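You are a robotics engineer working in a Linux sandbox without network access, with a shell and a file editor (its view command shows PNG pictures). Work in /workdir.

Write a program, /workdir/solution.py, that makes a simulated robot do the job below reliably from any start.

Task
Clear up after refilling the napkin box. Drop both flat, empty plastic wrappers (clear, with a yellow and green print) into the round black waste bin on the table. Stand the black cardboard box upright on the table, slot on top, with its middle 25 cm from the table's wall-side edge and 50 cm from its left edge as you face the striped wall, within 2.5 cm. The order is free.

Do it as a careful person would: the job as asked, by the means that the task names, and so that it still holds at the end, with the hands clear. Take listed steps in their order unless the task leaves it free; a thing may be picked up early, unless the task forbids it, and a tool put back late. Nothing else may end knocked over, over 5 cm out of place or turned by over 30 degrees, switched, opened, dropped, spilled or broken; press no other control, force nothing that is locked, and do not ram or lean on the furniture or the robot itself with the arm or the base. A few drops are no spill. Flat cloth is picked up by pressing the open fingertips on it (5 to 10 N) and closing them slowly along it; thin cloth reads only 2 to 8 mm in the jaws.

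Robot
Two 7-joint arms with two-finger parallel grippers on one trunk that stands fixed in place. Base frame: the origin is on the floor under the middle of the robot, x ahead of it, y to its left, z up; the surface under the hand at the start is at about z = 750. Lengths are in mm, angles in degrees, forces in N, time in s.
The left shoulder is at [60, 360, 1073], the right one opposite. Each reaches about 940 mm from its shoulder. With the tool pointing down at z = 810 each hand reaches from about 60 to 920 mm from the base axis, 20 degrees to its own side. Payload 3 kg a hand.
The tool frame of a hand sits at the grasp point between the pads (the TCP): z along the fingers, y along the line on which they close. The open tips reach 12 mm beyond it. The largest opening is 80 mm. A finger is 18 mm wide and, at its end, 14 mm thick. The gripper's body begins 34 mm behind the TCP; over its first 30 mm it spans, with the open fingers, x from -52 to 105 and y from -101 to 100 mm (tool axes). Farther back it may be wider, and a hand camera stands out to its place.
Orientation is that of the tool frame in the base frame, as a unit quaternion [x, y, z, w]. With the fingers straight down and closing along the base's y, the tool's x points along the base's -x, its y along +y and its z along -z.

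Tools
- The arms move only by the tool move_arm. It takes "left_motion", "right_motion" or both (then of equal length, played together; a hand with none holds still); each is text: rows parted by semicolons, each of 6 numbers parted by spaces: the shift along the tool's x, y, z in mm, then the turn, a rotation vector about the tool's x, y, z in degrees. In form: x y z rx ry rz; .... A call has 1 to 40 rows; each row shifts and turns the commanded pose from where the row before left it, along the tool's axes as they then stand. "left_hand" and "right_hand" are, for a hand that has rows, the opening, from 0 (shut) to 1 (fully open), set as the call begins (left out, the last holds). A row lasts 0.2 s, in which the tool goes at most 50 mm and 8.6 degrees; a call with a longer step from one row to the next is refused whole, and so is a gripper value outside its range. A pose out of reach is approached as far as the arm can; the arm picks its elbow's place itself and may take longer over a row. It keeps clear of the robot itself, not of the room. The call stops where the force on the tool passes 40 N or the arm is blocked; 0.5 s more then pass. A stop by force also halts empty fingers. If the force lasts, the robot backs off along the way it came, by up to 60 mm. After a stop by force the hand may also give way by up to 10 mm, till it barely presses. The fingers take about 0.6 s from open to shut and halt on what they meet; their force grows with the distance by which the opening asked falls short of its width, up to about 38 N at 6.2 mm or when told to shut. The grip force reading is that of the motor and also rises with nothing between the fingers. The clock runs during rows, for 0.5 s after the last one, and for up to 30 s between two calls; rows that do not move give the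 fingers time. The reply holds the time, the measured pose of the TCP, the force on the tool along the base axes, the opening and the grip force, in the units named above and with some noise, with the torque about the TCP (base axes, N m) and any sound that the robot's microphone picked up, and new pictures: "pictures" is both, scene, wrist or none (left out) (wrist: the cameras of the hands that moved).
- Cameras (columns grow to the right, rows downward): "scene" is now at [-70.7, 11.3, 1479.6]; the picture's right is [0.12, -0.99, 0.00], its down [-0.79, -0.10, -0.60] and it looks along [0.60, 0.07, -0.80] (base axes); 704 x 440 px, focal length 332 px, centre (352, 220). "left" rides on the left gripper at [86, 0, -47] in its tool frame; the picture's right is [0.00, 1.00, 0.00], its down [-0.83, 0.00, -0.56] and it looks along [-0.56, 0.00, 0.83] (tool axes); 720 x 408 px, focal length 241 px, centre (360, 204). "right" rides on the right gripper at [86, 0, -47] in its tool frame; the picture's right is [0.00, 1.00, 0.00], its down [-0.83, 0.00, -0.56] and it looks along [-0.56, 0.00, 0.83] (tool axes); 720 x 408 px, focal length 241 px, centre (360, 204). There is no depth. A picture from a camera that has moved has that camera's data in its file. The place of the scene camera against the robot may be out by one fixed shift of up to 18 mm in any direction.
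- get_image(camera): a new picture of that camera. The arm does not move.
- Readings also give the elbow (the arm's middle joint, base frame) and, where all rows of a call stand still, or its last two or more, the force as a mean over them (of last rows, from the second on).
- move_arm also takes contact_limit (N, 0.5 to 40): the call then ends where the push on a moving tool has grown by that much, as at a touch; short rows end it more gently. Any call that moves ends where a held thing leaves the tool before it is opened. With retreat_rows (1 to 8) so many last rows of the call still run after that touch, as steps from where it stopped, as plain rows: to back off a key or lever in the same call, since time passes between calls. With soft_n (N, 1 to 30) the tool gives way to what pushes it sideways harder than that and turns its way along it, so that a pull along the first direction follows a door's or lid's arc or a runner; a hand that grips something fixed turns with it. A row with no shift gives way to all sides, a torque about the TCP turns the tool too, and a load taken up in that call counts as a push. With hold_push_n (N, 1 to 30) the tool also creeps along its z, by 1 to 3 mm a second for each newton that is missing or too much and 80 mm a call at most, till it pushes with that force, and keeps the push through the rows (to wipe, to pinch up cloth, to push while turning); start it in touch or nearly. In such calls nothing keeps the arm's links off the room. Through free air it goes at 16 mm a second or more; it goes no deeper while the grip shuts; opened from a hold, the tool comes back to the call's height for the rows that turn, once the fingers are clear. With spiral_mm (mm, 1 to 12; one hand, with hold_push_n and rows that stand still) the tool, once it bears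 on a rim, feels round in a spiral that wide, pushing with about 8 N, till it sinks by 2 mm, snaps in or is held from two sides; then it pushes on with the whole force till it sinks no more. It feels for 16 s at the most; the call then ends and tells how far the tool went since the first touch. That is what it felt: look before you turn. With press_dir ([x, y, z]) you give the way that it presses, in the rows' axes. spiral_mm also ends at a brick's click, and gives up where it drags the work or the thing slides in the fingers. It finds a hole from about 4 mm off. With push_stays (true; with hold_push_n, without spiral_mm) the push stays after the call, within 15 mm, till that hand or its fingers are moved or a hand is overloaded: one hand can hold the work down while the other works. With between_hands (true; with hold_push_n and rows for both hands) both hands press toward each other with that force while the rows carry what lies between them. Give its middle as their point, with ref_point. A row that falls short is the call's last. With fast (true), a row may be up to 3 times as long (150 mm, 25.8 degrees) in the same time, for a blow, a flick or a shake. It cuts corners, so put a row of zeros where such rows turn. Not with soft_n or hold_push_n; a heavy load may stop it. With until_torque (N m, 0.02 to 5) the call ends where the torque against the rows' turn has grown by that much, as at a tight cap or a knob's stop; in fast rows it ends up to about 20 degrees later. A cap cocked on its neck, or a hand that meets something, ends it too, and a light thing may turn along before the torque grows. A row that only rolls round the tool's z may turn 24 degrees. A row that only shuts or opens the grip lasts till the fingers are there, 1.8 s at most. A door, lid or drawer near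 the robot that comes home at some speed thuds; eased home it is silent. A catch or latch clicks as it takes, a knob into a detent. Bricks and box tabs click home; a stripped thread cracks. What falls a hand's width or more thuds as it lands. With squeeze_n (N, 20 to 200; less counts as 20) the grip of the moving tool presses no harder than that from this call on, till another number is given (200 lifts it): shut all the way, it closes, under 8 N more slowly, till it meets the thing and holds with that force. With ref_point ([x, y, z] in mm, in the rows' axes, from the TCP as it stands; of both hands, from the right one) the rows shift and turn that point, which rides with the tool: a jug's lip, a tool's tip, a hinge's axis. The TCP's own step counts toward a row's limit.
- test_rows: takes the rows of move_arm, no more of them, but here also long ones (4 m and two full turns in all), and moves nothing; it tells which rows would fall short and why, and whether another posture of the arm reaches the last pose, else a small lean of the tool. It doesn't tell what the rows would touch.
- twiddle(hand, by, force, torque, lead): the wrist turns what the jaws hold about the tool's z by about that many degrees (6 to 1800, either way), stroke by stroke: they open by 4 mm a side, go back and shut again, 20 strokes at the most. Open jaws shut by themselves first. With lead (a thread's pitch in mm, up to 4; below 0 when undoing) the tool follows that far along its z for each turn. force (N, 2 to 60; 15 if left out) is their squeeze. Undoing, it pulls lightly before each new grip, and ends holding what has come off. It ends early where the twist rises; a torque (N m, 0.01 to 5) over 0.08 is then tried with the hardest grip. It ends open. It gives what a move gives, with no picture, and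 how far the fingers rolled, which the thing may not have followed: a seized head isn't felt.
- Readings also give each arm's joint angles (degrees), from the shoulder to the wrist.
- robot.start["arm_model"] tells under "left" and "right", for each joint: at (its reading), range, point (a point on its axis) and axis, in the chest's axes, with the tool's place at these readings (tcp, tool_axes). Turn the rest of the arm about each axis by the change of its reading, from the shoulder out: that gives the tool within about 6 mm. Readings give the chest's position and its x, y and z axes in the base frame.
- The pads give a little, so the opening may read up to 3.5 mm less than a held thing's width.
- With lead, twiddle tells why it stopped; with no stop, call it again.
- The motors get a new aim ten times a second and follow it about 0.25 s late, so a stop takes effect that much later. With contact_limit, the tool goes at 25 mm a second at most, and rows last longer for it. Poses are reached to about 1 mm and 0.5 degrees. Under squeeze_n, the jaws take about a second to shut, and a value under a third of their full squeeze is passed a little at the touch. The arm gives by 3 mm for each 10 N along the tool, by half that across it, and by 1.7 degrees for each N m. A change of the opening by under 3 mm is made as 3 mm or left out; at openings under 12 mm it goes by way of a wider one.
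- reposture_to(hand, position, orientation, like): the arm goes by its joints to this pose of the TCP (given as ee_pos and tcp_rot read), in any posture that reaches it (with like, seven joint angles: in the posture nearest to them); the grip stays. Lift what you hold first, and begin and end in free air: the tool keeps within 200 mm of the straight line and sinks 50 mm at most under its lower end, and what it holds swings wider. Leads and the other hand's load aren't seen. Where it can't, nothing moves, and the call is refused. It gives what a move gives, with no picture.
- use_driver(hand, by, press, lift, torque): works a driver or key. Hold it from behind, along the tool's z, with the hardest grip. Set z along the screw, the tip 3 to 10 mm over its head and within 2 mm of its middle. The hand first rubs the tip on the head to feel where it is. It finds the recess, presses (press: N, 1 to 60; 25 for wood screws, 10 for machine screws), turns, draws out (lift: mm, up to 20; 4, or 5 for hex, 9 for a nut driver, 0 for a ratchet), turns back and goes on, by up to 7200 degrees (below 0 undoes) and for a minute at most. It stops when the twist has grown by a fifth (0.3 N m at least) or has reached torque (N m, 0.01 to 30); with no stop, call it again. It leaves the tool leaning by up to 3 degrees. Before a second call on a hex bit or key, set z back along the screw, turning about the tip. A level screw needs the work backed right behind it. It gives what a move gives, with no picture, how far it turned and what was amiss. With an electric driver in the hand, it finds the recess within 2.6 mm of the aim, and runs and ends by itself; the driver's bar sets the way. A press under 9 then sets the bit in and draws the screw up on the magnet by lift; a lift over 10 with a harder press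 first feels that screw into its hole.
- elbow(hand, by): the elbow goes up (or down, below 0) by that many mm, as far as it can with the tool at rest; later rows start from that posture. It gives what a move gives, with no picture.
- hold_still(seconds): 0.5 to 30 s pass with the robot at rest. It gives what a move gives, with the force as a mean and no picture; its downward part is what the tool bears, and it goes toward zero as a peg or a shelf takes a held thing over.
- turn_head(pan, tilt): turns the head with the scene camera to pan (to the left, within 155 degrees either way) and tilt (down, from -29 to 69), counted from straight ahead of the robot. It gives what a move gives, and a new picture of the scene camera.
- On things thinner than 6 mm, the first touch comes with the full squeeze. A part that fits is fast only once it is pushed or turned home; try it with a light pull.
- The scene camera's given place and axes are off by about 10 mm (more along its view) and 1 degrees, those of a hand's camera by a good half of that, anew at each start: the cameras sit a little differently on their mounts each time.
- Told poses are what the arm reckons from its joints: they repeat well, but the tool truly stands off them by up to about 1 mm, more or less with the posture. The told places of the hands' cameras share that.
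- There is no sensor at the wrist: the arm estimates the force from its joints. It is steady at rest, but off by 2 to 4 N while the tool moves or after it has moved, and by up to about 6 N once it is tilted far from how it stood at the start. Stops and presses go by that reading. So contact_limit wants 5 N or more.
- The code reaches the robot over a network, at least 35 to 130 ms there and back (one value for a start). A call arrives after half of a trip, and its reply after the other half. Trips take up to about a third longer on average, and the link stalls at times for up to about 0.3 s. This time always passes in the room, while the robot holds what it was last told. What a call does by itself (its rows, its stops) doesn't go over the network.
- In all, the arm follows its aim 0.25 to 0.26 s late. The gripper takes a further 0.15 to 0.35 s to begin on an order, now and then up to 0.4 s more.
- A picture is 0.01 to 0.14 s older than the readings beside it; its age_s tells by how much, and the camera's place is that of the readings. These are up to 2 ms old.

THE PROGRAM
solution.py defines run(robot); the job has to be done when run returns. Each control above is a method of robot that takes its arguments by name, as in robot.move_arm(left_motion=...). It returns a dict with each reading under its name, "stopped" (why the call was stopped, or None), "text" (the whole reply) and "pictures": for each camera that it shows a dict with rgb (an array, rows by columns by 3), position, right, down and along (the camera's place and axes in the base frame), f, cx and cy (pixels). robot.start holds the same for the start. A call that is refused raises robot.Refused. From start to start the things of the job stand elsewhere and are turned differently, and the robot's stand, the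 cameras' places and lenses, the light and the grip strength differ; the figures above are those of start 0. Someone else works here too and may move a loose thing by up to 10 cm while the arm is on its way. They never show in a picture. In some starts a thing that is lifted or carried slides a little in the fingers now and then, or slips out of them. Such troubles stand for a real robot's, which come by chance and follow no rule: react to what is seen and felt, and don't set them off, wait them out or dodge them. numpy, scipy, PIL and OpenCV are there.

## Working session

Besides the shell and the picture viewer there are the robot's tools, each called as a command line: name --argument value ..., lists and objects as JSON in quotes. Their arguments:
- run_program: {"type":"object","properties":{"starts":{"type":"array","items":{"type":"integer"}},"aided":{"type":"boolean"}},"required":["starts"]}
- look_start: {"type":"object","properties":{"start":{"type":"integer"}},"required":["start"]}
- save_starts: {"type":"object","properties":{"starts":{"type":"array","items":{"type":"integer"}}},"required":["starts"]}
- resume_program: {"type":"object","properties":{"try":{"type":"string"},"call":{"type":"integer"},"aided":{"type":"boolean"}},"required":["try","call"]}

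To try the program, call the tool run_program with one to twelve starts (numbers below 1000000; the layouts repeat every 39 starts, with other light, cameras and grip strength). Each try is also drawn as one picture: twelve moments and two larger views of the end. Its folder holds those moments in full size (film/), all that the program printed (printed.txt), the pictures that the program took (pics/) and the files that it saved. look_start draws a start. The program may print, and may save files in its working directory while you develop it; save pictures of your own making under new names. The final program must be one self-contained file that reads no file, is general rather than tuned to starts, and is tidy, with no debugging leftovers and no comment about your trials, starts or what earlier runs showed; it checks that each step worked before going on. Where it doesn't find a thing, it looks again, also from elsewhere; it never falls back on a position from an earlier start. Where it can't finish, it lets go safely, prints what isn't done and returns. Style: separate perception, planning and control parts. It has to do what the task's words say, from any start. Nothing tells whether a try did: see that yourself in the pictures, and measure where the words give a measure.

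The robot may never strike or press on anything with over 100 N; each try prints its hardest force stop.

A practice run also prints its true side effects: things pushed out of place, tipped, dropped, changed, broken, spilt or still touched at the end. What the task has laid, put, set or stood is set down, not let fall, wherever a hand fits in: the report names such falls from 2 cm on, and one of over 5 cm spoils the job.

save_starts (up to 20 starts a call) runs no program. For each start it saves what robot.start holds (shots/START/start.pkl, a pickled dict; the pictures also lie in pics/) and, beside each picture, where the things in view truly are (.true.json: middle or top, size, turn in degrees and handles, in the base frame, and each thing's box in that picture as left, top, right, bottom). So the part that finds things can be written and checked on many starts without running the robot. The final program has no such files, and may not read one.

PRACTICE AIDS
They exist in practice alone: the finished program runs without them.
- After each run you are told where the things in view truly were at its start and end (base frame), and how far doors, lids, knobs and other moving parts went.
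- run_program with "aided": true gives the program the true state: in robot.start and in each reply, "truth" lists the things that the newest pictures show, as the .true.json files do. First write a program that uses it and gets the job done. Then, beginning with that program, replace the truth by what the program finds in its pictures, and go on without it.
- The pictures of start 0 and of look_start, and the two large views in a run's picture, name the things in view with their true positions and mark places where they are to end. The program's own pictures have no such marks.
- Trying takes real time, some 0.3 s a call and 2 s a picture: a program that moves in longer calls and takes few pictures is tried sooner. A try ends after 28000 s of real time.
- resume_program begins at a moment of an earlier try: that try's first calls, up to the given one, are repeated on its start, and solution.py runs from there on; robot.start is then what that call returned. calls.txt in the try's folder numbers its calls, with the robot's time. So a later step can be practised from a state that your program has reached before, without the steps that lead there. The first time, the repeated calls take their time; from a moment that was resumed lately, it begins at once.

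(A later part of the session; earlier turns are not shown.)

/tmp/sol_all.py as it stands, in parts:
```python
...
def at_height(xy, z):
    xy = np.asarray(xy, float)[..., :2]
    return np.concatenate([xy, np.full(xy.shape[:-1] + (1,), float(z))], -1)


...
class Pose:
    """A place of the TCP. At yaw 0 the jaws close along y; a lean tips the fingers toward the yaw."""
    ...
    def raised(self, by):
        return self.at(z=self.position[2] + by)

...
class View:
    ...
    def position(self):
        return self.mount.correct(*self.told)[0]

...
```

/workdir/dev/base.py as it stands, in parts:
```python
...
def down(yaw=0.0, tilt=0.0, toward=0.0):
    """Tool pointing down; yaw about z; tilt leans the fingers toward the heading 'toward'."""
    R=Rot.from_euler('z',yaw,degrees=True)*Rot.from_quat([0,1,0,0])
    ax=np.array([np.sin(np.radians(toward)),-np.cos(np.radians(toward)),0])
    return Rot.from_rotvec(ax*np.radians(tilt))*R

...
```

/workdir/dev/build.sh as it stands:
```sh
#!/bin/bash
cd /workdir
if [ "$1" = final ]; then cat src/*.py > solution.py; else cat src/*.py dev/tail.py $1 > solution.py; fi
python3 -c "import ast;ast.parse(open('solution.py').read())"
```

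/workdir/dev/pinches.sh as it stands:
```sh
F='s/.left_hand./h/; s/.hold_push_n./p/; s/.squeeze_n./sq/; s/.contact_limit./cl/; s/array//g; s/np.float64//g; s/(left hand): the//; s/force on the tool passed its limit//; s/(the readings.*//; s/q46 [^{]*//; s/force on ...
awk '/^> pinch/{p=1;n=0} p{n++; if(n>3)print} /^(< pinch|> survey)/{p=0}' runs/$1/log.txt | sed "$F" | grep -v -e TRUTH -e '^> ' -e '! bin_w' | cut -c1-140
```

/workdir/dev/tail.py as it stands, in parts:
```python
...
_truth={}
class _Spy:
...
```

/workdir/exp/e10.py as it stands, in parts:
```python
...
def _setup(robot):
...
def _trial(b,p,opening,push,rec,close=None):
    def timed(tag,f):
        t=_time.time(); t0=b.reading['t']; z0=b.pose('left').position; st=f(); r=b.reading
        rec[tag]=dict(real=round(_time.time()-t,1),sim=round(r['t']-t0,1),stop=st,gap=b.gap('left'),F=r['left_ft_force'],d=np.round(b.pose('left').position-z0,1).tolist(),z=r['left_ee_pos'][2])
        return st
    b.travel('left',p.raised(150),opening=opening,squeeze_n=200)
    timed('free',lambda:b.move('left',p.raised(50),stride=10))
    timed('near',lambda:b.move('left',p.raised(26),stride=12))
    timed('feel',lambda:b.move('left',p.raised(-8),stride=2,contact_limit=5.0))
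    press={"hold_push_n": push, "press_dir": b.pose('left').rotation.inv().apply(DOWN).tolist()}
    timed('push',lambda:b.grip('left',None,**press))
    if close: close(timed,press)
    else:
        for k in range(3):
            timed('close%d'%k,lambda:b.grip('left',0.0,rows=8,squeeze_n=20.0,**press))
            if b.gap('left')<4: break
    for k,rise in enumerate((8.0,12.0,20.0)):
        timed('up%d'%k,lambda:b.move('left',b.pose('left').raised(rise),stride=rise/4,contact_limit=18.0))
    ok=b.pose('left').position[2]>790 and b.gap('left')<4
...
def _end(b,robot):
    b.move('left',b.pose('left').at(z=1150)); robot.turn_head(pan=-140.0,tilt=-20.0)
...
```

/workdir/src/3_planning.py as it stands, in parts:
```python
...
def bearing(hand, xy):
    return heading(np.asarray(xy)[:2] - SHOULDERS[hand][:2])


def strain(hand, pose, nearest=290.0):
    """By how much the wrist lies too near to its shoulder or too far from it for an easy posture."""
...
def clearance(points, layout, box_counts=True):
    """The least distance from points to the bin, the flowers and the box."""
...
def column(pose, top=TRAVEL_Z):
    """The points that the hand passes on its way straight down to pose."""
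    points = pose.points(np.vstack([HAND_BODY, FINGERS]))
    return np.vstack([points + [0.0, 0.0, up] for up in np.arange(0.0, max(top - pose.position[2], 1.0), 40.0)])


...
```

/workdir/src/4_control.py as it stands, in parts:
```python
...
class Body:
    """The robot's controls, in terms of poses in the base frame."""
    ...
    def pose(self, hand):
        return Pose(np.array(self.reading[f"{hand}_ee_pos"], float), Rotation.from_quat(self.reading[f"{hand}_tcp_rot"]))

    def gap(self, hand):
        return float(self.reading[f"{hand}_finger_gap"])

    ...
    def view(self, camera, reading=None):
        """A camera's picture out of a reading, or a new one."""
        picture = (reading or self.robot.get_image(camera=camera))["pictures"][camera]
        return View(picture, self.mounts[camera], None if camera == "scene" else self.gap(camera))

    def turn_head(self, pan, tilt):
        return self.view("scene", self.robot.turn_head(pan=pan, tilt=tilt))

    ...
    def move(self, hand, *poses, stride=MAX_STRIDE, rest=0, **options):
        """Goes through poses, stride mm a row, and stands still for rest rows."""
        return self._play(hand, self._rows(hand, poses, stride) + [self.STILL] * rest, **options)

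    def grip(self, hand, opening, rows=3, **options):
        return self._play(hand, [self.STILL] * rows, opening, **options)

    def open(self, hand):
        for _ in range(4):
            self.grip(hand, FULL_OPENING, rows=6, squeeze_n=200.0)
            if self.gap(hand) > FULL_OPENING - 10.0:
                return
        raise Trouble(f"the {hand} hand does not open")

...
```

```bash
cd /workdir && cat > dev/res.py <<'EOF'
import json,glob,sys,re
rows=[]
for pat in sys.argv[1:]:
  for f in sorted(glob.glob(f'runs/{pat}*/result.json')):
    for r in json.load(open(f)):
        r['run']=f.split('/')[1]; rows.append(r)
def short(s):
    if not s: return ''
    for k,v in (('blocked','BLK'),('left the tool','LEFT'),('changed by','cl'),('limit','40N')):
        if k in s: return v
    return s[-30:]
if __name__=='__main__':
  for r in sorted(rows,key=lambda r:(r['used'],r['w'],r['opening'])):
    g=lambda k,f:r[k][f] if k in r else 0
    stops=[k+':'+short(v['stop']) for k,v in r.items() if isinstance(v,dict) and v['stop'] and k!='feel']
    print(r['run'][9:],'w%d u%d'%(r['w'],r['used']),'off %4.0f %4.0f'%tuple(r['off']),'yaw %3.0f'%r['yaw'],'ln %3d'%r['lean'],'op',r['opening'],'p',r['push'],r.get('var',''),'|',
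      'feel %.0f'%g('feel','real'),'cl %.1f/%.0f'%(g('close0','sim'),g('close0','real')),'g',g('close0','gap'),'up',[r[k]['d'][2] for k in('up0','up1','up2') if k in r],'%.0f'%sum(g(k,'real') for k in('up0','up1','up2')),
      'fast %.0f/%.0f'%(r['fast']['d'][2],r['fast']['real']) if 'fast' in r else '','side %.0f'%g('side','real'),'g',g('side','gap'),'' if r.get('ok') else 'BAD',*stops)
EOF
python3 dev/res.py 028
```

```text
1000 w0 u0 off   38  -38 yaw -43 ln   0 op 30 p {'real': 4.9, 'sim': 1.2, 'stop': None, 'gap': 29.6, 'F': [-0.3, -1.8, 3.0], 'd': [0.4, 0.0, -0.1], 'z': 762.6}  | feel 8 cl 7.0/38 g 1.9 up [6.9, 12.1, 20.1] 22 fast 144/7 side 10 g 1.7 
1002 w0 u0 off   26   10 yaw -92 ln   0 op 30 p {'real': 6.2, 'sim': 1.2, 'stop': None, 'gap': 29.8, 'F': [-1.9, 1.0, 8.2], 'd': [0.0, 0.0, -0.1], 'z': 763.6}  | feel 16 cl 7.0/41 g 0.0 up [4.4, 12.0, 20.5] 14 fast 144/2 side 5 g 0.0 
1005 w0 u0 off   51    9 yaw   6 ln   0 op 30 p {'real': 7.1, 'sim': 1.2, 'stop': None, 'gap': 30.2, 'F': [0.0, -0.9, 4.6], 'd': [0.0, -0.1, -0.1], 'z': 763.1}  | feel 15 cl 7.0/37 g 0.0 up [5.4, 11.8, 20.1] 14 fast 144/2 side 4 g 0.0 
1010 w0 u0 off   -5   -8 yaw  -4 ln -15 op 30 p {'real': 5.3, 'sim': 1.2, 'stop': None, 'gap': 30.1, 'F': [-1.6, 0.1, 3.7], 'd': [0.5, 0.1, -0.2], 'z': 764.8}  | feel 15 cl 3.1/18 g 1.4 up [5.8, 11.9, 19.4] 20 fast 145/6 side 6 g 1.4 
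1004 w0 u0 off   44   24 yaw  -2 ln -15 op 42 p {'real': 5.8, 'sim': 1.1, 'stop': None, 'gap': 41.9, 'F': [0.0, 1.4, 5.0], 'd': [0.3, 0.0, -0.2], 'z': 765.0}  | feel 16 cl 3.6/21 g 1.6 up [6.0, 12.5, 19.1] 21 fast 145/7 side 8 g 1.6 
1008 w0 u0 off   31   42 yaw -75 ln -30 op 42 p {'real': 3.4, 'sim': 1.2, 'stop': None, 'gap': 41.9, 'F': [0.5, -0.3, 9.8], 'd': [0.2, -0.2, -0.1], 'z': 766.3}  | feel 8 cl 4.3/40 g 1.6 up [4.7, 12.1, 20.3] 30 fast 143/9 side 8 g 1.6 
1009 w0 u0 off   16  -32 yaw -50 ln -30 op 42 p {'real': 2.3, 'sim': 1.2, 'stop': None, 'gap': 42.0, 'F': [-1.0, 0.8, 2.4], 'd': [0.1, 0.0, -0.2], 'z': 766.1}  | feel 7 cl 7.0/61 g 1.9 up [7.3, 12.3, 19.6] 33 fast 144/8 side 10 g 1.9 
1011 w0 u0 off   18   32 yaw  13 ln   0 op 42 p {'real': 5.7, 'sim': 1.2, 'stop': None, 'gap': 42.0, 'F': [0.0, 0.5, 3.4], 'd': [0.4, 0.1, -0.1], 'z': 763.6}  | feel 16 cl 7.0/40 g 0.0 up [7.0, 11.9, 20.1] 14 fast 143/2 side 4 g 0.0 
1007 w0 u0 off  -32  -28 yaw -54 ln   0 op 70 p {'real': 5.6, 'sim': 1.2, 'stop': None, 'gap': 69.9, 'F': [1.8, 0.0, 7.5], 'd': [0.0, -0.1, -0.5], 'z': 763.5}  | feel 15 cl 5.1/35 g 2.0 up [4.5, 11.8, 20.3] 29 fast 143/11 side 11 g 2.0 
1001 w0 u0 off    6  -43 yaw -95 ln   0 op 80 p {'real': 5.8, 'sim': 1.1, 'stop': None, 'gap': 80.0, 'F': [-0.9, 0.4, 5.3], 'd': [0.0, 0.0, -0.1], 'z': 763.5}  | feel 17 cl 5.6/34 g 1.7 up [5.3, 12.1, 19.6] 27 fast 145/9 side 11 g 1.7 
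1003 w0 u0 off  -43   39 yaw -92 ln   0 op 80 p {'real': 5.4, 'sim': 1.1, 'stop': None, 'gap': 79.9, 'F': [-1.8, 0.4, 8.1], 'd': [0.5, 0.3, -0.6], 'z': 763.2}  | feel 8 cl 5.6/39 g 2.0 up [5.1, 12.2, 20.7] 29 fast 144/9 side 10 g 2.0 
1006 w0 u0 off   54    5 yaw -78 ln   0 op 80 p {'real': 5.4, 'sim': 1.2, 'stop': None, 'gap': 80.0, 'F': [0.3, 0.3, 7.7], 'd': [0.4, 0.0, -0.2], 'z': 763.5}  | feel 16 cl 4.7/52 g 2.1 up [2.9, 12.2, 20.0] 31 fast 144/9 side 8 g 2.1 
1004 w1 u0 off   43    8 yaw  22 ln -30 op 30 p {'real': 9.2, 'sim': 1.1, 'stop': None, 'gap': 29.8, 'F': [0.5, 2.4, 6.8], 'd': [0.3, 0.1, -0.2], 'z': 766.0}  | feel 11 cl 3.4/41 g 6.1 up [0.1, 0.1, 0.0] 49  side 0 g 0 BAD up2:BLK
1006 w1 u0 off   36   25 yaw  28 ln -30 op 30 p {'real': 9.8, 'sim': 1.2, 'stop': None, 'gap': 30.1, 'F': [-0.1, -1.9, 3.0], 'd': [0.5, 0.1, -0.1], 'z': 766.4}  | feel 12 cl 2.6/33 g 1.6 up [6.3, 12.0, 21.1] 46 fast 15/11 side 0 g 0 BAD fast:40N
1007 w1 u0 off   29  -14 yaw  10 ln -30 op 30 p {'real': 6.4, 'sim': 1.2, 'stop': None, 'gap': 29.5, 'F': [2.5, 0.4, 2.6], 'd': [-0.8, -0.2, -0.2], 'z': 766.5}  | feel 10 cl 3.2/31 g 0.0 up [7.6, 12.0, 19.6] 16 fast 144/2 side 2 g 0.0 
1002 w1 u0 off    4   35 yaw -46 ln -30 op 42 p {'real': 6.4, 'sim': 1.2, 'stop': None, 'gap': 41.8, 'F': [0.4, 1.4, 2.6], 'd': [-0.1, 0.0, 0.0], 'z': 766.5}  | feel 11 cl 3.5/11 g 0.0 up [8.0, 12.1, 20.0] 9 fast 144/2 side 2 g 0.0 
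1003 w1 u0 off    5   21 yaw -37 ln -30 op 42 p {'real': 6.5, 'sim': 1.2, 'stop': None, 'gap': 42.2, 'F': [-1.1, -1.1, 8.8], 'd': [0.3, -0.1, -0.1], 'z': 766.0}  | feel 11 cl 4.4/24 g 1.7 up [6.6, 12.3, 19.7] 22 fast 144/7 side 10 g 1.7 
1005 w1 u0 off  -38   32 yaw  19 ln -30 op 42 p {'real': 5.9, 'sim': 1.2, 'stop': None, 'gap': 42.0, 'F': [-1.2, -0.2, 1.8], 'd': [0.0, -0.1, 0.1], 'z': 766.2}  | feel 12 cl 7.0/37 g 0.0 up [6.6, 12.5, 19.4] 14 fast 144/2 side 2 g 0.0 
1010 w1 u0 off    7   12 yaw  -3 ln -30 op 56 p {'real': 5.9, 'sim': 1.1, 'stop': None, 'gap': 55.6, 'F': [-1.6, -1.0, 3.8], 'd': [0.2, 0.0, -0.1], 'z': 766.0}  | feel 10 cl 4.5/26 g 1.8 up [6.4, 12.0, 19.8] 20 fast 144/6 side 8 g 1.8 
1001 w1 u0 off   45   31 yaw  44 ln -30 op 70 p {'real': 6.6, 'sim': 1.2, 'stop': None, 'gap': 69.9, 'F': [-1.4, -0.7, 5.8], 'd': [0.4, 0.1, -0.3], 'z': 766.1}  | feel 13 cl 5.1/33 g 2.0 up [5.3, 11.8, 20.2] 29 fast 144/9 side 10 g 2.0 
1000 w1 u0 off   17  -23 yaw  34 ln -30 op 80 p {'real': 9.3, 'sim': 1.2, 'stop': None, 'gap': 80.0, 'F': [-0.1, -0.4, 2.1], 'd': [-0.5, 0.0, -0.1], 'z': 765.7}  | feel 16 cl 4.2/41 g 1.9 up [7.1, 12.0, 19.5] 42 fast 145/12 side 15 g 1.9 
1008 w1 u0 off   33  -33 yaw -45 ln -30 op 80 p {'real': 6.3, 'sim': 1.3, 'stop': None, 'gap': 80.0, 'F': [2.0, -0.1, 9.2], 'd': [-0.1, -0.1, -0.2], 'z': 766.3}  | feel 12 cl 5.6/41 g 1.9 up [6.3, 12.1, 19.7] 31 fast 144/10 side 11 g 1.9 
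1009 w1 u0 off   10   14 yaw -29 ln   0 op 80 p {'real': 6.6, 'sim': 1.2, 'stop': None, 'gap': 79.7, 'F': [-0.6, 0.6, 1.7], 'd': [0.1, -0.1, -0.1], 'z': 763.7}  | feel 12 cl 4.2/34 g 0.0 up [7.8, 12.0, 19.3] 16 fast 144/2 side 2 g 0.0 
1011 w1 u0 off   43  -41 yaw -24 ln -30 op 80 p {'real': 14.7, 'sim': 1.2, 'stop': None, 'gap': 79.7, 'F': [-1.8, 0.5, 6.3], 'd': [-0.5, -0.1, -0.2], 'z': 766.0}  | feel 17 cl 6.2/48 g 2.0 up [7.2, 12.1, 19.5] 26 fast 144/8 side 11 g 2.0 
1002 w0 u1 off   21   26 yaw -11 ln   0 op 30 p {'real': 5.8, 'sim': 1.3, 'stop': None, 'gap': 29.4, 'F': [-1.0, 0.3, 3.2], 'd': [0.1, 0.0, 0.0], 'z': 763.7}  | feel 15 cl 7.0/36 g 0.0 up [7.7, 12.0, 19.4] 12 fast 145/2 side 3 g 0.0 
1007 w0 u1 off   -6  -45 yaw  18 ln -30 op 30 p {'real': 5.7, 'sim': 1.2, 'stop': None, 'gap': 29.9, 'F': [2.6, -0.1, 8.7], 'd': [0.0, 0.0, -0.1], 'z': 766.4}  | feel 17 cl 6.9/40 g 3.0 up [5.9, 11.2, 20.9] 27 fast 144/7 side 9 g 1.7 
1010 w0 u1 off   13   38 yaw  -9 ln   0 op 30 p {'real': 7.3, 'sim': 1.2, 'stop': None, 'gap': 29.7, 'F': [-0.9, 0.9, 3.6], 'd': [0.1, 0.0, -0.2], 'z': 763.0}  | feel 15 cl 4.7/26 g 0.0 up [6.8, 11.6, 20.7] 13 fast 143/2 side 3 g 0.0 
1001 w0 u1 off  -18  -20 yaw -86 ln -15 op 42 p {'real': 6.9, 'sim': 1.1, 'stop': None, 'gap': 42.0, 'F': [-1.2, -1.5, 4.7], 'd': [0.2, -0.2, -0.1], 'z': 765.4}  | feel 18 cl 4.0/25 g 1.7 up [4.6, 12.7, 20.5] 27 fast 144/8 side 9 g 1.7 
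1006 w0 u1 off  -38  -44 yaw   1 ln   0 op 42 p {'real': 5.2, 'sim': 1.2, 'stop': None, 'gap': 42.1, 'F': [-1.3, -0.2, 7.6], 'd': [1.3, 0.0, -0.2], 'z': 763.6}  | feel 16 cl 4.6/26 g 1.6 up [3.4, 12.7, 19.0] 22 fast 144/7 side 8 g 1.6 
1011 w0 u1 off   35  -34 yaw  36 ln -30 op 56 p {'real': 6.4, 'sim': 1.2, 'stop': None, 'gap': 55.9, 'F': [-0.5, -2.9, 8.4], 'd': [0.1, 0.1, -0.1], 'z': 766.2}  | feel 15 cl 5.0/31 g 1.8 up [4.3, 11.6, 19.7] 27 fast 145/8 side 10 g 1.7 
1000 w0 u1 off    3  -31 yaw  12 ln   0 op 70 p {'real': 8.0, 'sim': 1.1, 'stop': None, 'gap': 69.7, 'F': [-0.2, 0.4, 7.4], 'd': [0.1, 0.1, -0.2], 'z': 762.7}  | feel 14 cl 5.8/36 g 1.9 up [4.8, 11.5, 20.3] 29 fast 144/9 side 12 g 1.9 
1009 w0 u1 off  -40    5 yaw   7 ln   0 op 70 p {'real': 6.4, 'sim': 1.2, 'stop': None, 'gap': 70.0, 'F': [-0.1, 0.6, 1.9], 'd': [0.0, 0.1, 0.0], 'z': 763.6}  | feel 16 cl 7.0/39 g 1.9 up [7.8, 12.0, 20.5] 24 fast 144/8 side 10 g 1.9 
1003 w0 u1 off  -22  -43 yaw -44 ln -30 op 80 p {'real': 7.1, 'sim': 1.2, 'stop': None, 'gap': 79.9, 'F': [1.3, -0.4, 1.7], 'd': [-0.1, 0.0, 0.4], 'z': 766.3}  | feel 16 cl 5.6/36 g 2.0 up [8.0, 11.6, 20.5] 31 fast 144/10 side 11 g 2.0 
1005 w0 u1 off  -21   42 yaw -32 ln -15 op 80 p {'real': 7.3, 'sim': 1.3, 'stop': None, 'gap': 79.8, 'F': [-2.1, 0.2, 7.1], 'd': [0.9, -0.1, -0.8], 'z': 764.6}  | feel 15 cl 5.2/39 g 2.1 up [4.2, 12.2, 19.8] 28 fast 144/9 side 11 g 2.1 
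1008 w0 u1 off   40    2 yaw   4 ln   0 op 80 p {'real': 7.9, 'sim': 1.3, 'stop': None, 'gap': 80.0, 'F': [-1.5, 1.4, 5.7], 'd': [-0.1, 0.0, -0.2], 'z': 763.6}  | feel 16 cl 5.6/38 g 1.9 up [4.7, 12.5, 19.9] 29 fast 145/10 side 11 g 1.9 
1008 w1 u1 off   30  -16 yaw -38 ln -15 op 30 p {'real': 7.0, 'sim': 1.3, 'stop': None, 'gap': 30.4, 'F': [0.0, -1.0, 2.4], 'd': [0.1, 0.0, 0.0], 'z': 765.4}  | feel 20 cl 7.0/32 g 0.0 up [7.2, 12.2, 19.6] 14 fast 145/2 side 2 g 0.0 
1010 w1 u1 off   -1   37 yaw  34 ln -30 op 30 p {'real': 6.6, 'sim': 1.1, 'stop': None, 'gap': 29.7, 'F': [-1.6, -1.1, 7.6], 'd': [0.2, 0.2, -0.1], 'z': 765.9}  | feel 14 cl 3.8/21 g 1.8 up [6.2, 11.9, 19.3] 21 fast 145/6 side 6 g 1.8 
1003 w1 u1 off   41   40 yaw  11 ln   0 op 42 p {'real': 7.9, 'sim': 1.2, 'stop': None, 'gap': 41.6, 'F': [-0.3, 0.3, 13.0], 'd': [0.2, 0.1, -0.3], 'z': 763.1}  | feel 18 cl 4.0/34 g 2.0 up [5.6, 12.1, 19.6] 38 fast 144/13 side 12 g 2.0 
1007 w1 u1 off  -22   33 yaw  16 ln -15 op 42 p {'real': 6.0, 'sim': 1.2, 'stop': None, 'gap': 41.7, 'F': [0.9, -0.7, 4.7], 'd': [0.1, 0.0, -0.1], 'z': 765.5}  | feel 11 cl 3.8/20 g 1.6 up [7.3, 11.6, 20.1] 6 fast 144/1 side 1 g 0.0 
1000 w1 u1 off   49   -7 yaw -10 ln   0 op 56 p {'real': 7.2, 'sim': 1.2, 'stop': None, 'gap': 55.9, 'F': [-0.1, 0.2, 1.2], 'd': [0.0, 0.1, -0.2], 'z': 762.9}  | feel 17 cl 3.8/22 g 2.1 up [7.4, 12.1, 19.9] 28 fast 143/8 side 7 g 2.1 
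1001 w1 u1 off   53   30 yaw -27 ln -30 op 56 p {'real': 4.5, 'sim': 1.1, 'stop': None, 'gap': 56.0, 'F': [-0.7, -0.7, 5.1], 'd': [0.5, -0.1, -0.3], 'z': 765.9}  | feel 8 cl 4.6/12 g 1.7 up [6.6, 12.1, 19.9] 10 fast 144/3 side 3 g 1.7 
1002 w1 u1 off   38   28 yaw -40 ln -30 op 56 p {'real': 8.0, 'sim': 1.2, 'stop': None, 'gap': 56.1, 'F': [-0.2, 0.5, 7.0], 'd': [0.1, 0.0, -0.2], 'z': 766.2}  | feel 13 cl 3.9/23 g 1.7 up [6.2, 12.0, 19.4] 25 fast 144/8 side 10 g 1.7 
1009 w1 u1 off  -18    4 yaw   0 ln -15 op 56 p {'real': 7.1, 'sim': 1.2, 'stop': None, 'gap': 55.6, 'F': [-2.6, 2.4, 1.5], 'd': [0.2, 0.0, 0.0], 'z': 765.5}  | feel 10 cl 4.0/56 g 2.6 up [0.1, 0.4, 0.0] 46  side 0 g 0 BAD up2:BLK
1005 w1 u1 off   52   12 yaw  38 ln -30 op 70 p {'real': 7.6, 'sim': 1.2, 'stop': None, 'gap': 69.7, 'F': [-1.7, -1.1, 9.2], 'd': [0.4, 0.0, -0.2], 'z': 765.8}  | feel 13 cl 4.8/30 g 2.1 up [5.9, 11.9, 20.2] 28 fast 144/8 side 8 g 2.1 
1011 w1 u1 off   50    0 yaw  25 ln   0 op 70 p {'real': 6.6, 'sim': 1.2, 'stop': None, 'gap': 70.3, 'F': [-1.1, -0.3, 2.9], 'd': [0.1, 0.0, 0.0], 'z': 763.6}  | feel 17 cl 5.8/36 g 2.0 up [6.6, 12.8, 19.5] 22 fast 144/4 side 4 g 2.0 
```

```bash
cd /workdir && cat > exp/e9.py <<'EOF'

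def run(robot):
    robot=_Spy(robot); b=Body(robot)
    def show(tag,st,t):
        r=b.reading
        print(tag,np.round(b.pose('left').position,0),b.gap('left'),r['left_ft_force'],(st or '')[31:60],'%.0fs'%(_time.time()-t),r['t'])
    T0=_time.time()
    for i in range(8):
        here=b.pose('left')
        if b.gap('left')<0.5 or _time.time()-T0>900: break
        t=_time.time(); st=b.move('left',here.raised(20),stride=1.0,contact_limit=15.0,rest=2); show('up',st,t)
    for i in range(3):
        t=_time.time(); st=b.grip('left',80,rows=8); show('open',st,t)
        if b.gap('left')>70: break
    b.view('left')
    for i in range(3):
        t=_time.time(); st=b.move('left',b.pose('left').raised(30),stride=5); show('away',st,t); b.view('left')
    robot.turn_head(pan=-140.0,tilt=-20.0)
EOF
dev/build.sh exp/e9.py
```

```text
(no output)
```

resume_program --try "026_start103" --call 102

```text
start 103: the program ran to its end; ended at 249 s after 17 calls; force stops 0; side effects: none; picture: runs/029_start103/film.png
truly, at the start (base frame, mm): spare 12-napkin pack wrapper middle [411.0, 479.0, 753.0]; waste bin middle [531.0, -49.0, 883.0], turned -15.0 degrees; 36-napkin pack wrapper middle [641.0, 490.0, 759.0]; slotted cardboard box middle [590.0, 228.0, 791.0], turned 0.0 degrees; table top [750.0, 120.0, 750.0], turned -90.0 degrees
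truly, at the end (base frame, mm): waste bin middle [531.0, -49.0, 883.0], turned -15.0 degrees; 36-napkin pack wrapper middle [617.0, 511.0, 777.0]; slotted cardboard box middle [770.0, 249.0, 791.0], turned 0.0 degrees; table top [750.0, 120.0, 750.0], turned -90.0 degrees; box end flap middle [680.0, 249.0, 792.0], turned to -0.0 degrees (shut 0.0, open 90.0); paper napkin middle [930.0, 633.0, 768.0], its own corners [[855.0, 558.0, 768.0], [1005.0, 558.0, 768.0], [1005.0, 708.0, 768.0], [855.0, 708.0, 768.0]], 100% lying open; paper napkin middle [931.0, 633.0, 769.0], its own corners [[855.0, 559.0, 768.0], [1005.0, 557.0, 768.0], [1006.0, 707.0, 768.0], [856.0, 709.0, 769.0]], 100% lying open; paper napkin middle [930.0, 633.0, 767.0], its own corners [[855.0, 558.0, 767.0], [1005.0, 558.0, 767.0], [1005.0, 708.0, 767.0], [855.0, 708.0, 767.0]], 100% lying open; paper napkin middle [930.0, 632.0, 766.0], its own corners [[855.0, 558.0, 765.0], [1005.0, 557.0, 765.0], [1005.0, 707.0, 765.0], [855.0, 708.0, 765.0]], 100% lying open; paper napkin middle [930.0, 632.0, 765.0], its own corners [[855.0, 558.0, 765.0], [1005.0, 557.0, 765.0], [1005.0, 707.0, 765.0], [855.0, 708.0, 765.0]], 100% lying open; paper napkin middle [930.0, 633.0, 763.0], its own corners [[855.0, 558.0, 763.0], [1005.0, 558.0, 763.0], [1005.0, 708.0, 763.0], [855.0, 708.0, 763.0]], 100% lying open; paper napkin middle [930.0, 633.0, 763.0], its own corners [[855.0, 558.0, 762.0], [1005.0, 558.0, 762.0], [1004.0, 708.0, 762.0], [854.0, 708.0, 762.0]], 100% lying open; paper napkin middle [930.0, 633.0, 762.0], its own corners [[855.0, 558.0, 762.0], [1005.0, 558.0, 762.0], [1005.0, 708.0, 762.0], [855.0, 708.0, 762.0]], 100% lying open; paper napkin middle [930.0, 632.0, 762.0], its own corners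 [[856.0, 557.0, 761.0], [1006.0, 558.0, 761.0], [1005.0, 708.0, 761.0], [855.0, 707.0, 761.0]], 100% lying open; paper napkin middle [930.0, 633.0, 761.0], its own corners [[855.0, 558.0, 760.0], [1005.0, 558.0, 761.0], [1004.0, 708.0, 761.0], [854.0, 708.0, 761.0]], 100% lying open; paper napkin middle [930.0, 633.0, 760.0], its own corners [[854.0, 558.0, 760.0], [1004.0, 558.0, 760.0], [1005.0, 708.0, 760.0], [855.0, 708.0, 760.0]], 100% lying open
truly, parts that move: box end flap turns from 0 (shut) to 90 (open) degrees: -0 at the start, -0 to -0 on the way, -0 at the end
up [652. 486. 840.] 1.7 [-0.7, -1.3, -5.3] the force on the tool changed 62s 206.1
up [652. 486. 840.] 1.7 [0.3, -2.2, -8.9] the force on the tool changed 29s 209.3
up [652. 487. 861.] 1.7 [-1.3, 1.5, -2.3]  105s 214.3
up [652. 487. 861.] 1.7 [-0.2, 0.3, -0.5] the force on the tool changed 43s 217.8
up [652. 488. 882.] 1.7 [0.1, -0.2, -0.3]  41s 222.8
up [652. 489. 901.] 1.7 [0.5, 0.9, -1.2]  32s 227.7
up [651. 490. 921.] 1.7 [0.4, -0.3, -0.4]  25s 232.7
up [650. 492. 941.] 1.7 [0.9, -0.8, -0.3]  24s 237.6
open [650. 492. 941.] 79.8 [0.6, -0.4, -0.2]  10s 240.6
away [650. 492. 971.] 79.8 [-0.3, -0.3, -1.6]  3s 242.4
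away [ 650.  492. 1002.] 79.8 [0.0, 0.4, -0.4]  3s 244.3
away [ 650.  491. 1032.] 79.8 [0.2, 0.1, -1.0]  3s 246.1
```

```bash
cd /workdir && for r in 028_start1004 028_start1009 028_start1006; do echo $r; grep -n -B7 -A5 -m1 -E "blocked|passed its" runs/$r/log.txt | sed 's/q46 [^{]*//; s/left_hand/h/; s/hold_push_n/p/; s/contact_limit/cl/; s/squeeze_n/sq/' | cut -c1-170; done
```

```text
028_start1004
26-  19 t40.3 left [403.9, 436.9, 766.0] F [0.5, 2.4, 6.8] gap 29.8 {'p': 8.0}  
27-  20 t43.7 left [404.1, 437.0, 766.0] F [1.4, 0.7, 8.3] gap 6.1 {'sq': 20.0, 'p': 8.0, 'h': 0.0}  
28-      TRUTH spare 12-napkin pack wrapper [364.0, 431.0, 757.0]   772.0
29-  21 t45.9 left [404.1, 437.0, 766.0] F [1.6, -0.4, 7.8] gap 6.1 {'sq': 20.0, 'p': 8.0, 'h': 0.0}  
30-  22 t48.0 left [404.1, 437.0, 766.0] F [1.7, -1.3, 8.1] gap 5.8 {'sq': 20.0, 'p': 8.0, 'h': 0.0}  
31-  23 t49.4 left [403.9, 436.9, 766.1] F [2.8, -0.8, 3.3] gap 5.8 {'cl': 18.0}  
32-  24 t50.7 left [403.8, 437.0, 766.2] F [5.5, -3.1, 2.1] gap 5.4 {'cl': 18.0}  
33:  25 t52.6 left [403.7, 437.1, 766.2] F [3.0, 11.5, 5.3] gap 5.1 {'cl': 18.0} stopped in row 4 (left hand): the arm was blocked; the commanded pose is now the measured
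34-  26 t59.2 left [403.6, 437.1, 766.3] F [0.8, 1.0, 1.3] gap 20.8 {'sq': 200, 'h': 0.875}  
35-  27 t60.5 left [403.6, 437.1, 766.3] F [0.9, 1.0, 1.3] gap 23.0 {'sq': 200, 'h': 0.875}  
36-  28 t61.9 left [403.6, 437.1, 766.3] F [0.9, 1.0, 1.3] gap 25.3 {'sq': 200, 'h': 0.875}  
37-  29 t63.2 left [400.9, 437.7, 767.7] F [-7.8, 1.6, 4.1] gap 37.4 {}  
38-  30 t65.1 left [396.3, 438.8, 770.2] F [1.3, 0.1, 0.5] gap 55.0 {} stopped in row 4 (left hand): the arm was blocked; the commanded pose is now the measured one 
028_start1009
61-  45 t100.9 left [394.7, 437.5, 788.3] F [-0.4, 0.4, 0.4] gap 55.6 {}  
62-  46 t104.3 left [395.6, 437.3, 765.5] F [-1.7, 1.4, 3.3] gap 55.6 {'cl': 5.0} stopped in row 14 (left hand): the force on the tool changed by as much as was asked; th
63-  47 t105.5 left [395.8, 437.3, 765.5] F [-2.6, 2.4, 1.5] gap 55.6 {'p': 8.0}  
64-  48 t109.5 left [395.9, 435.0, 765.0] F [0.2, -6.7, 7.4] gap 2.6 {'sq': 20.0, 'p': 8.0, 'h': 0.0}  
65-      TRUTH spare 12-napkin pack wrapper [410.0, 435.0, 759.0]   781.0
66-  49 t110.8 left [395.6, 435.0, 765.1] F [4.9, -3.0, 0.6] gap 2.6 {'cl': 18.0}  
67-  50 t112.2 left [395.1, 435.0, 765.5] F [5.4, -4.5, -1.1] gap 2.6 {'cl': 18.0}  
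68:  51 t114.1 left [395.0, 435.0, 765.5] F [4.3, -1.6, -0.3] gap 2.6 {'cl': 18.0} stopped in row 4 (left hand): the arm was blocked; the commanded pose is now the measur
69-  52 t120.7 left [394.7, 435.0, 765.7] F [-1.1, 0.3, 1.0] gap 11.1 {'sq': 200, 'h': 0.875}  
70-  53 t122.1 left [394.7, 434.8, 765.8] F [-1.2, 0.7, 0.8] gap 17.0 {'sq': 200, 'h': 0.875}  
71-  54 t123.6 left [394.9, 434.8, 765.9] F [-1.3, 0.9, 0.8] gap 26.5 {'sq': 200, 'h': 0.875}  
72-  55 t125.0 left [391.5, 434.7, 767.4] F [0.8, 0.7, 1.0] gap 37.9 {}  
73-  56 t126.8 left [374.6, 434.5, 775.4] F [-1.2, 1.9, 0.1] gap 69.5 {} stopped in row 4 (left hand): the arm was blocked; the commanded pose is now the measured one 
028_start1006
29-      TRUTH spare 12-napkin pack wrapper [367.0, 427.0, 758.0]   772.0
30-  21 t48.1 left [397.0, 454.1, 772.5] F [-0.4, -0.5, -2.0] gap 1.6 {'cl': 18.0}  
31-      TRUTH spare 12-napkin pack wrapper [368.0, 424.0, 757.0]   775.0
32-  22 t49.5 left [396.8, 454.1, 784.5] F [0.0, -1.3, -2.4] gap 1.6 {'cl': 18.0}  
33-      TRUTH spare 12-napkin pack wrapper [369.0, 425.0, 761.0]   785.0
34-  23 t50.9 left [397.0, 453.9, 805.6] F [-1.4, -2.5, -1.5] gap 1.6 {'cl': 18.0}  
35-      TRUTH spare 12-napkin pack wrapper [370.0, 425.0, 775.0]   805.0
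36:  24 t52.0 left [387.4, 450.6, 820.5] F [-0.4, -3.6, 0.8] gap 1.6 {} stopped in row 3 (left hand): the force on the tool passed its limit at 40 N (the readings are fro
37-      TRUTH spare 12-napkin pack wrapper [357.0, 427.0, 781.0]   813.0
38-  25 t54.3 left [384.5, 449.9, 819.0] F [-1.2, -1.8, -0.8] gap 69.9 {'sq': 200, 'h': 0.875}  
39-      TRUTH spare 12-napkin pack wrapper [357.0, 428.0, 775.0]   817.0
40-  26 t55.7 left [384.2, 449.6, 838.7] F [0.3, -1.5, -1.4] gap 69.9 {}  
41-  27 t57.1 left [384.4, 449.7, 858.8] F [-0.5, -1.4, -2.4] gap 69.9 {}  
```

```bash
cd /workdir && cat > exp/e9.py <<'EOF'

def run(robot):
    robot=_Spy(robot); b=Body(robot)
    def show(tag,st,t):
        r=b.reading
        print(tag,np.round(b.pose('left').position,0),b.gap('left'),r['left_ft_force'],(st or '')[31:55],'%.0fs'%(_time.time()-t),r['t'])
    T0=_time.time()
    for i in range(10):
        here=b.pose('left')
        if b.gap('left')<0.5 or _time.time()-T0>900 or here.position[2]>880: break
        t=_time.time(); st=b.move('left',here.raised(20),stride=1.0,contact_limit=15.0,rest=2,opening=0.0); show('up',st,t)
    robot.turn_head(pan=-140.0,tilt=-20.0)
EOF
dev/build.sh exp/e9.py
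```

```text
(no output)
```

resume_program --try "028_start1004" --call 22

```text
start 1004: the program ran to its end; ended at 102 s after 11 calls; force stops 0; side effects: spare wrapper is still touched; picture: runs/030_start1004/film.png
truly, at the start (base frame, mm): spare 12-napkin pack wrapper middle [361.0, 429.0, 753.0]; waste bin middle [512.0, -236.0, 883.0], turned 171.0 degrees; 36-napkin pack wrapper middle [591.0, 440.0, 759.0]; slotted cardboard box middle [409.0, 222.0, 791.0], turned 0.0 degrees; table top [700.0, 71.0, 750.0], turned -90.0 degrees; artificial rose bunch middle [707.0, 6.0, 879.0], turned -90.0 degrees
truly, at the end (base frame, mm): spare 12-napkin pack wrapper middle [364.0, 431.0, 757.0]; waste bin middle [512.0, -236.0, 883.0], turned 171.0 degrees; 36-napkin pack wrapper middle [602.0, 440.0, 759.0]; slotted cardboard box middle [409.0, 222.0, 791.0], turned 0.0 degrees; table top [700.0, 71.0, 750.0], turned -90.0 degrees; box end flap middle [319.0, 222.0, 792.0], turned to 0.0 degrees (shut 0.0, open 90.0)
truly, parts that move: box end flap turns from 0 (shut) to 90 (open) degrees: 0 at the start, 0 to 0 on the way, 0 at the end
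up [404. 437. 766.] 5.1 [5.3, -1.5, 1.9]  32s 53.0
up [403. 437. 766.] 4.5 [3.4, 10.9, 3.9] the arm was blocked; the 28s 58.4
up [403. 437. 767.] 3.8 [10.5, -5.3, 1.6]  32s 63.4
up [403. 437. 767.] 3.8 [5.5, 7.2, 5.8] the arm was blocked; the 38s 68.8
up [402. 437. 767.] 3.5 [12.3, -4.8, 1.3]  37s 73.8
up [402. 437. 767.] 3.5 [9.2, 6.1, 5.7] the arm was blocked; the 37s 79.2
up [402. 437. 767.] 3.2 [13.4, 5.0, 6.2] the force on the tool ch 33s 84.1
up [402. 437. 767.] 3.2 [17.0, -5.8, 0.3]  31s 89.1
up [402. 437. 767.] 2.9 [15.8, 5.6, 2.9] the arm was blocked; the 31s 94.5
up [402. 437. 768.] 2.9 [17.8, -7.0, -1.5]  31s 99.5
```

resume_program --try "028_start1009" --call 48

```text
start 1009: the program ran to its end; ended at 163 s after 11 calls; force stops 0; side effects: spare wrapper is still touched; picture: runs/031_start1009/film.png
truly, at the start (base frame, mm): spare 12-napkin pack wrapper middle [411.0, 429.0, 753.0]; waste bin middle [607.0, -191.0, 883.0], turned 174.0 degrees; 36-napkin pack wrapper middle [641.0, 440.0, 759.0]; slotted cardboard box middle [385.0, 223.0, 791.0], turned 0.0 degrees; table top [750.0, 70.0, 750.0], turned -90.0 degrees
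truly, at the end (base frame, mm): spare 12-napkin pack wrapper middle [408.0, 434.0, 760.0]; waste bin middle [607.0, -191.0, 883.0], turned 174.0 degrees; 36-napkin pack wrapper middle [632.0, 434.0, 763.0]; slotted cardboard box middle [385.0, 223.0, 791.0], turned 0.0 degrees; table top [750.0, 70.0, 750.0], turned -90.0 degrees; box end flap middle [295.0, 223.0, 792.0], turned to 0.0 degrees (shut 0.0, open 90.0)
truly, parts that move: box end flap turns from 0 (shut) to 90 (open) degrees: 0 at the start, 0 to 0 on the way, 0 at the end
up [395. 435. 766.] 2.6 [5.7, -8.3, -0.9]  29s 114.4
up [394. 435. 766.] 2.6 [5.7, 0.6, -0.6] the arm was blocked; the 32s 119.4
up [391. 435. 768.] 2.4 [4.4, 0.8, -1.4]  27s 124.4
up [387. 435. 769.] 2.0 [4.6, -0.1, -1.4] the arm was blocked; the 17s 129.3
up [386. 435. 770.] 2.2 [11.5, -2.1, -3.9]  15s 134.3
up [380. 435. 772.] 2.0 [1.4, -0.6, -0.3] the arm was blocked; the 14s 139.2
up [375. 435. 778.] 1.9 [7.2, 2.0, -5.6]  13s 144.2
up [367. 434. 783.] 1.9 [-0.9, -0.3, -2.9] the arm was blocked; the 21s 149.7
up [363. 434. 788.] 1.7 [4.3, 2.7, -3.4]  25s 154.7
up [361. 434. 789.] 1.7 [2.5, 1.5, -2.6] the arm was blocked; the 30s 160.2
```

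```bash
cd /workdir && python3 - <<'EOF'
s=open('exp/e10.py').read()
base=s[:s.index('def run(robot):')].replace("timed('push',","timed('press',")
open('exp/base.py','w').write(base)
open('exp/e11.py','w').write(base+'''
def run(robot):
    robot,b,T,top,rng,L=_setup(robot)
    home=[top+[-109,370],top+[-339,359]]; out=[]; names=['36-napkin pack wrapper','spare 12-napkin pack wrapper']
    good=[True,True]
    try:
      for i in range(6):
        w=i%2
        if not good[w]: continue
        c=np.array(_truth[names[w]]['centre'][:2]) if names[w] in _truth else home[w]
        for _ in range(500):
            off=np.array([rng.uniform(-25,25),rng.uniform(-25,25)]); yaw=bearing('left',c)+rng.uniform(-20,20); lean=rng.choice([0,-8,-16,-24,-30])
            p=Pose.down(at_height(c+off,762),yaw,lean)
            if strain('left',p,nearest=305)<5 and clearance(column(p),L)>20: break
        else: continue
        g1=rng.choice([12,20,30]); rise=rng.choice([3,8])
        rec=dict(w=w,used=i//2,off=off.round(1).tolist(),yaw=round(yaw,1),lean=lean,opening=rng.choice([66,80]),push=rng.choice([4.0,5.0]),var=f'g{g1}r{rise}')
        out.append(rec)
        def close(timed,press):
            timed('close0',lambda:b.grip('left',g1,rows=3,squeeze_n=20.0,**press))
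            timed('rise',lambda:b.move('left',b.pose('left').raised(rise),stride=2))
            for k in (1,2):
                timed('close%d'%k,lambda:b.grip('left',0.0,rows=2,squeeze_n=20.0))
                if b.gap('left')<4: break
        free=_trial(b,p,rec['opening'],rec['push'],rec,close); good[w]=rec['ok']
        _json.dump(out,open('result.json','w'))
        if not free: break
      _end(b,robot)
    except Trouble as e: print(e)
    _json.dump(out,open('result.json','w'))
''')
EOF
dev/build.sh exp/e11.py
```

```text
(no output)
```

run_program --starts '[1012,1013,1014,1015,1016,1017,1018,1019]' --aided true

```text
start 1012: the program ran to its end; ended at 199 s after 98 calls; force stops 0; side effects: none; picture: runs/032_start1012/film.png
truly, at the start (base frame, mm): spare 12-napkin pack wrapper middle [361.0, 379.0, 753.0]; waste bin middle [499.0, -183.0, 883.0], turned -30.0 degrees; 36-napkin pack wrapper middle [591.0, 390.0, 759.0]; slotted cardboard box middle [348.0, 139.0, 791.0], turned 0.0 degrees; table top [700.0, 21.0, 750.0], turned -90.0 degrees
truly, at the end (base frame, mm): spare 12-napkin pack wrapper middle [363.0, 368.0, 762.0]; waste bin middle [499.0, -183.0, 883.0], turned -30.0 degrees; 36-napkin pack wrapper middle [598.0, 363.0, 764.0]; slotted cardboard box middle [348.0, 139.0, 791.0], turned 0.0 degrees; table top [700.0, 21.0, 750.0], turned -90.0 degrees
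truly, parts that move: box end flap turns from 0 (shut) to 90 (open) degrees: 0 at the start, 0 to 0 on the way, 0 at the end

start 1013: the program ran to its end; ended at 199 s after 98 calls; force stops 0; side effects: none; picture: runs/032_start1013/film.png
truly, at the start (base frame, mm): spare 12-napkin pack wrapper middle [411.0, 479.0, 753.0]; waste bin middle [542.0, -133.0, 883.0], turned -101.0 degrees; 36-napkin pack wrapper middle [641.0, 490.0, 759.0]; slotted cardboard box middle [398.0, 160.0, 791.0], turned 0.0 degrees; table top [750.0, 121.0, 750.0], turned -90.0 degrees
truly, at the end (base frame, mm): spare 12-napkin pack wrapper middle [429.0, 473.0, 765.0]; waste bin middle [542.0, -133.0, 883.0], turned -101.0 degrees; 36-napkin pack wrapper middle [627.0, 435.0, 768.0]; slotted cardboard box middle [398.0, 160.0, 791.0], turned 0.0 degrees; table top [750.0, 121.0, 750.0], turned -90.0 degrees
truly, parts that move: box end flap turns from 0 (shut) to 90 (open) degrees: 0 at the start, 0 to 0 on the way, 0 at the end

start 1014: the program ran to its end; ended at 189 s after 98 calls; force stops 0; side effects: none; picture: runs/032_start1014/film.png
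truly, at the start (base frame, mm): spare 12-napkin pack wrapper middle [361.0, 429.0, 753.0]; waste bin middle [491.0, -196.0, 883.0], turned 4.0 degrees; 36-napkin pack wrapper middle [591.0, 440.0, 759.0]; slotted cardboard box middle [325.0, 66.0, 791.0], turned 0.0 degrees; table top [700.0, 70.0, 750.0], turned -90.0 degrees
truly, at the end (base frame, mm): spare 12-napkin pack wrapper middle [369.0, 420.0, 763.0]; waste bin middle [491.0, -196.0, 883.0], turned 4.0 degrees; 36-napkin pack wrapper middle [596.0, 401.0, 769.0]; slotted cardboard box middle [325.0, 66.0, 791.0], turned 0.0 degrees; table top [700.0, 70.0, 750.0], turned -90.0 degrees
truly, parts that move: box end flap turns from 0 (shut) to 90 (open) degrees: 0 at the start, 0 to 0 on the way, 0 at the end

start 1015: the program ran to its end; ended at 189 s after 98 calls; force stops 0; side effects: none; picture: runs/032_start1015/film.png
truly, at the start (base frame, mm): spare 12-napkin pack wrapper middle [411.0, 429.0, 753.0]; waste bin middle [496.0, -213.0, 883.0], turned 91.0 degrees; 36-napkin pack wrapper middle [641.0, 440.0, 759.0]; slotted cardboard box middle [540.0, 58.0, 791.0], turned 0.0 degrees; table top [750.0, 70.0, 750.0], turned -90.0 degrees
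truly, at the end (base frame, mm): spare 12-napkin pack wrapper middle [418.0, 420.0, 765.0]; waste bin middle [496.0, -213.0, 883.0], turned 91.0 degrees; 36-napkin pack wrapper middle [636.0, 426.0, 770.0]; slotted cardboard box middle [540.0, 58.0, 791.0], turned 0.0 degrees; table top [750.0, 70.0, 750.0], turned -90.0 degrees
truly, parts that move: tuck tab turns from 0 (shut) to 80 (open) degrees: 3.1 at the start, 3.1 to 3.1 on the way, 3.1 at the end; box end flap turns from 0 (shut) to 90 (open) degrees: 0 at the start, 0 to 0 on the way, 0 at the end

start 1016: the program ran to its end; ended at 200 s after 98 calls; force stops 0; side effects: none; picture: runs/032_start1016/film.png
truly, at the start (base frame, mm): spare 12-napkin pack wrapper middle [361.0, 379.0, 753.0]; waste bin middle [446.0, -225.0, 883.0], turned 124.0 degrees; 36-napkin pack wrapper middle [591.0, 390.0, 759.0]; slotted cardboard box middle [382.0, 59.0, 791.0], turned 0.0 degrees; table top [700.0, 21.0, 750.0], turned -90.0 degrees; artificial rose bunch middle [774.0, -44.0, 879.0], turned -90.0 degrees
truly, at the end (base frame, mm): spare 12-napkin pack wrapper middle [355.0, 386.0, 764.0]; waste bin middle [446.0, -225.0, 883.0], turned 124.0 degrees; 36-napkin pack wrapper middle [587.0, 426.0, 768.0]; slotted cardboard box middle [382.0, 59.0, 791.0], turned 0.0 degrees; table top [700.0, 21.0, 750.0], turned -90.0 degrees; artificial rose bunch middle [774.0, -44.0, 879.0], turned -90.0 degrees
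truly, parts that move: box end flap turns from 0 (shut) to 90 (open) degrees: 0 at the start, 0 to 0 on the way, 0 at the end

start 1017: the program ran to its end; ended at 128 s after 67 calls; force stops 1, the hardest at 40 N; side effects: none; picture: runs/032_start1017/film.png
truly, at the start (base frame, mm): spare 12-napkin pack wrapper middle [361.0, 479.0, 753.0]; waste bin middle [479.0, -210.0, 883.0], turned 86.0 degrees; 36-napkin pack wrapper middle [591.0, 490.0, 759.0]; slotted cardboard box middle [560.0, 219.0, 791.0], turned 0.0 degrees; table top [700.0, 121.0, 750.0], turned -90.0 degrees
truly, at the end (base frame, mm): spare 12-napkin pack wrapper middle [357.0, 483.0, 761.0]; waste bin middle [479.0, -210.0, 883.0], turned 86.0 degrees; 36-napkin pack wrapper middle [589.0, 461.0, 763.0]; slotted cardboard box middle [560.0, 219.0, 791.0], turned 0.0 degrees; table top [700.0, 121.0, 750.0], turned -90.0 degrees; tuck tab middle [478.0, 219.0, 829.0], turned to 3.1 degrees (shut 0.0, open 80.0)
truly, parts that move: box end flap turns from 0 (shut) to 90 (open) degrees: 0 at the start, 0 to 0 on the way, 0 at the end; tuck tab turns from 0 (shut) to 80 (open) degrees: 3.1 at the start, 3.1 to 3.1 on the way, 3.1 at the end

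start 1018: the program ran to its end; ended at 207 s after 98 calls; force stops 0; side effects: none; picture: runs/032_start1018/film.png
truly, at the start (base frame, mm): spare 12-napkin pack wrapper middle [361.0, 379.0, 753.0]; waste bin middle [552.0, -215.0, 883.0], turned -38.0 degrees; 36-napkin pack wrapper middle [591.0, 390.0, 759.0]; slotted cardboard box middle [367.0, 127.0, 791.0], turned 0.0 degrees; table top [700.0, 20.0, 750.0], turned -90.0 degrees
truly, at the end (base frame, mm): spare 12-napkin pack wrapper middle [372.0, 405.0, 765.0]; waste bin middle [552.0, -215.0, 883.0], turned -38.0 degrees; 36-napkin pack wrapper middle [584.0, 387.0, 767.0]; slotted cardboard box middle [367.0, 127.0, 791.0], turned 0.0 degrees; table top [700.0, 20.0, 750.0], turned -90.0 degrees
truly, parts that move: box end flap turns from 0 (shut) to 90 (open) degrees: 0 at the start, 0 to 0 on the way, 0 at the end

start 1019: the program ran to its end; ended at 195 s after 98 calls; force stops 0; side effects: none; picture: runs/032_start1019/film.png
truly, at the start (base frame, mm): spare 12-napkin pack wrapper middle [361.0, 429.0, 753.0]; waste bin middle [508.0, -261.0, 883.0], turned -90.0 degrees; 36-napkin pack wrapper middle [591.0, 440.0, 759.0]; slotted cardboard box middle [308.0, -58.0, 791.0], turned 0.0 degrees; table top [700.0, 70.0, 750.0], turned -90.0 degrees
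truly, at the end (base frame, mm): waste bin middle [508.0, -261.0, 883.0], turned -90.0 degrees; 36-napkin pack wrapper middle [587.0, 448.0, 768.0]; table top [700.0, 70.0, 750.0], turned -90.0 degrees
```

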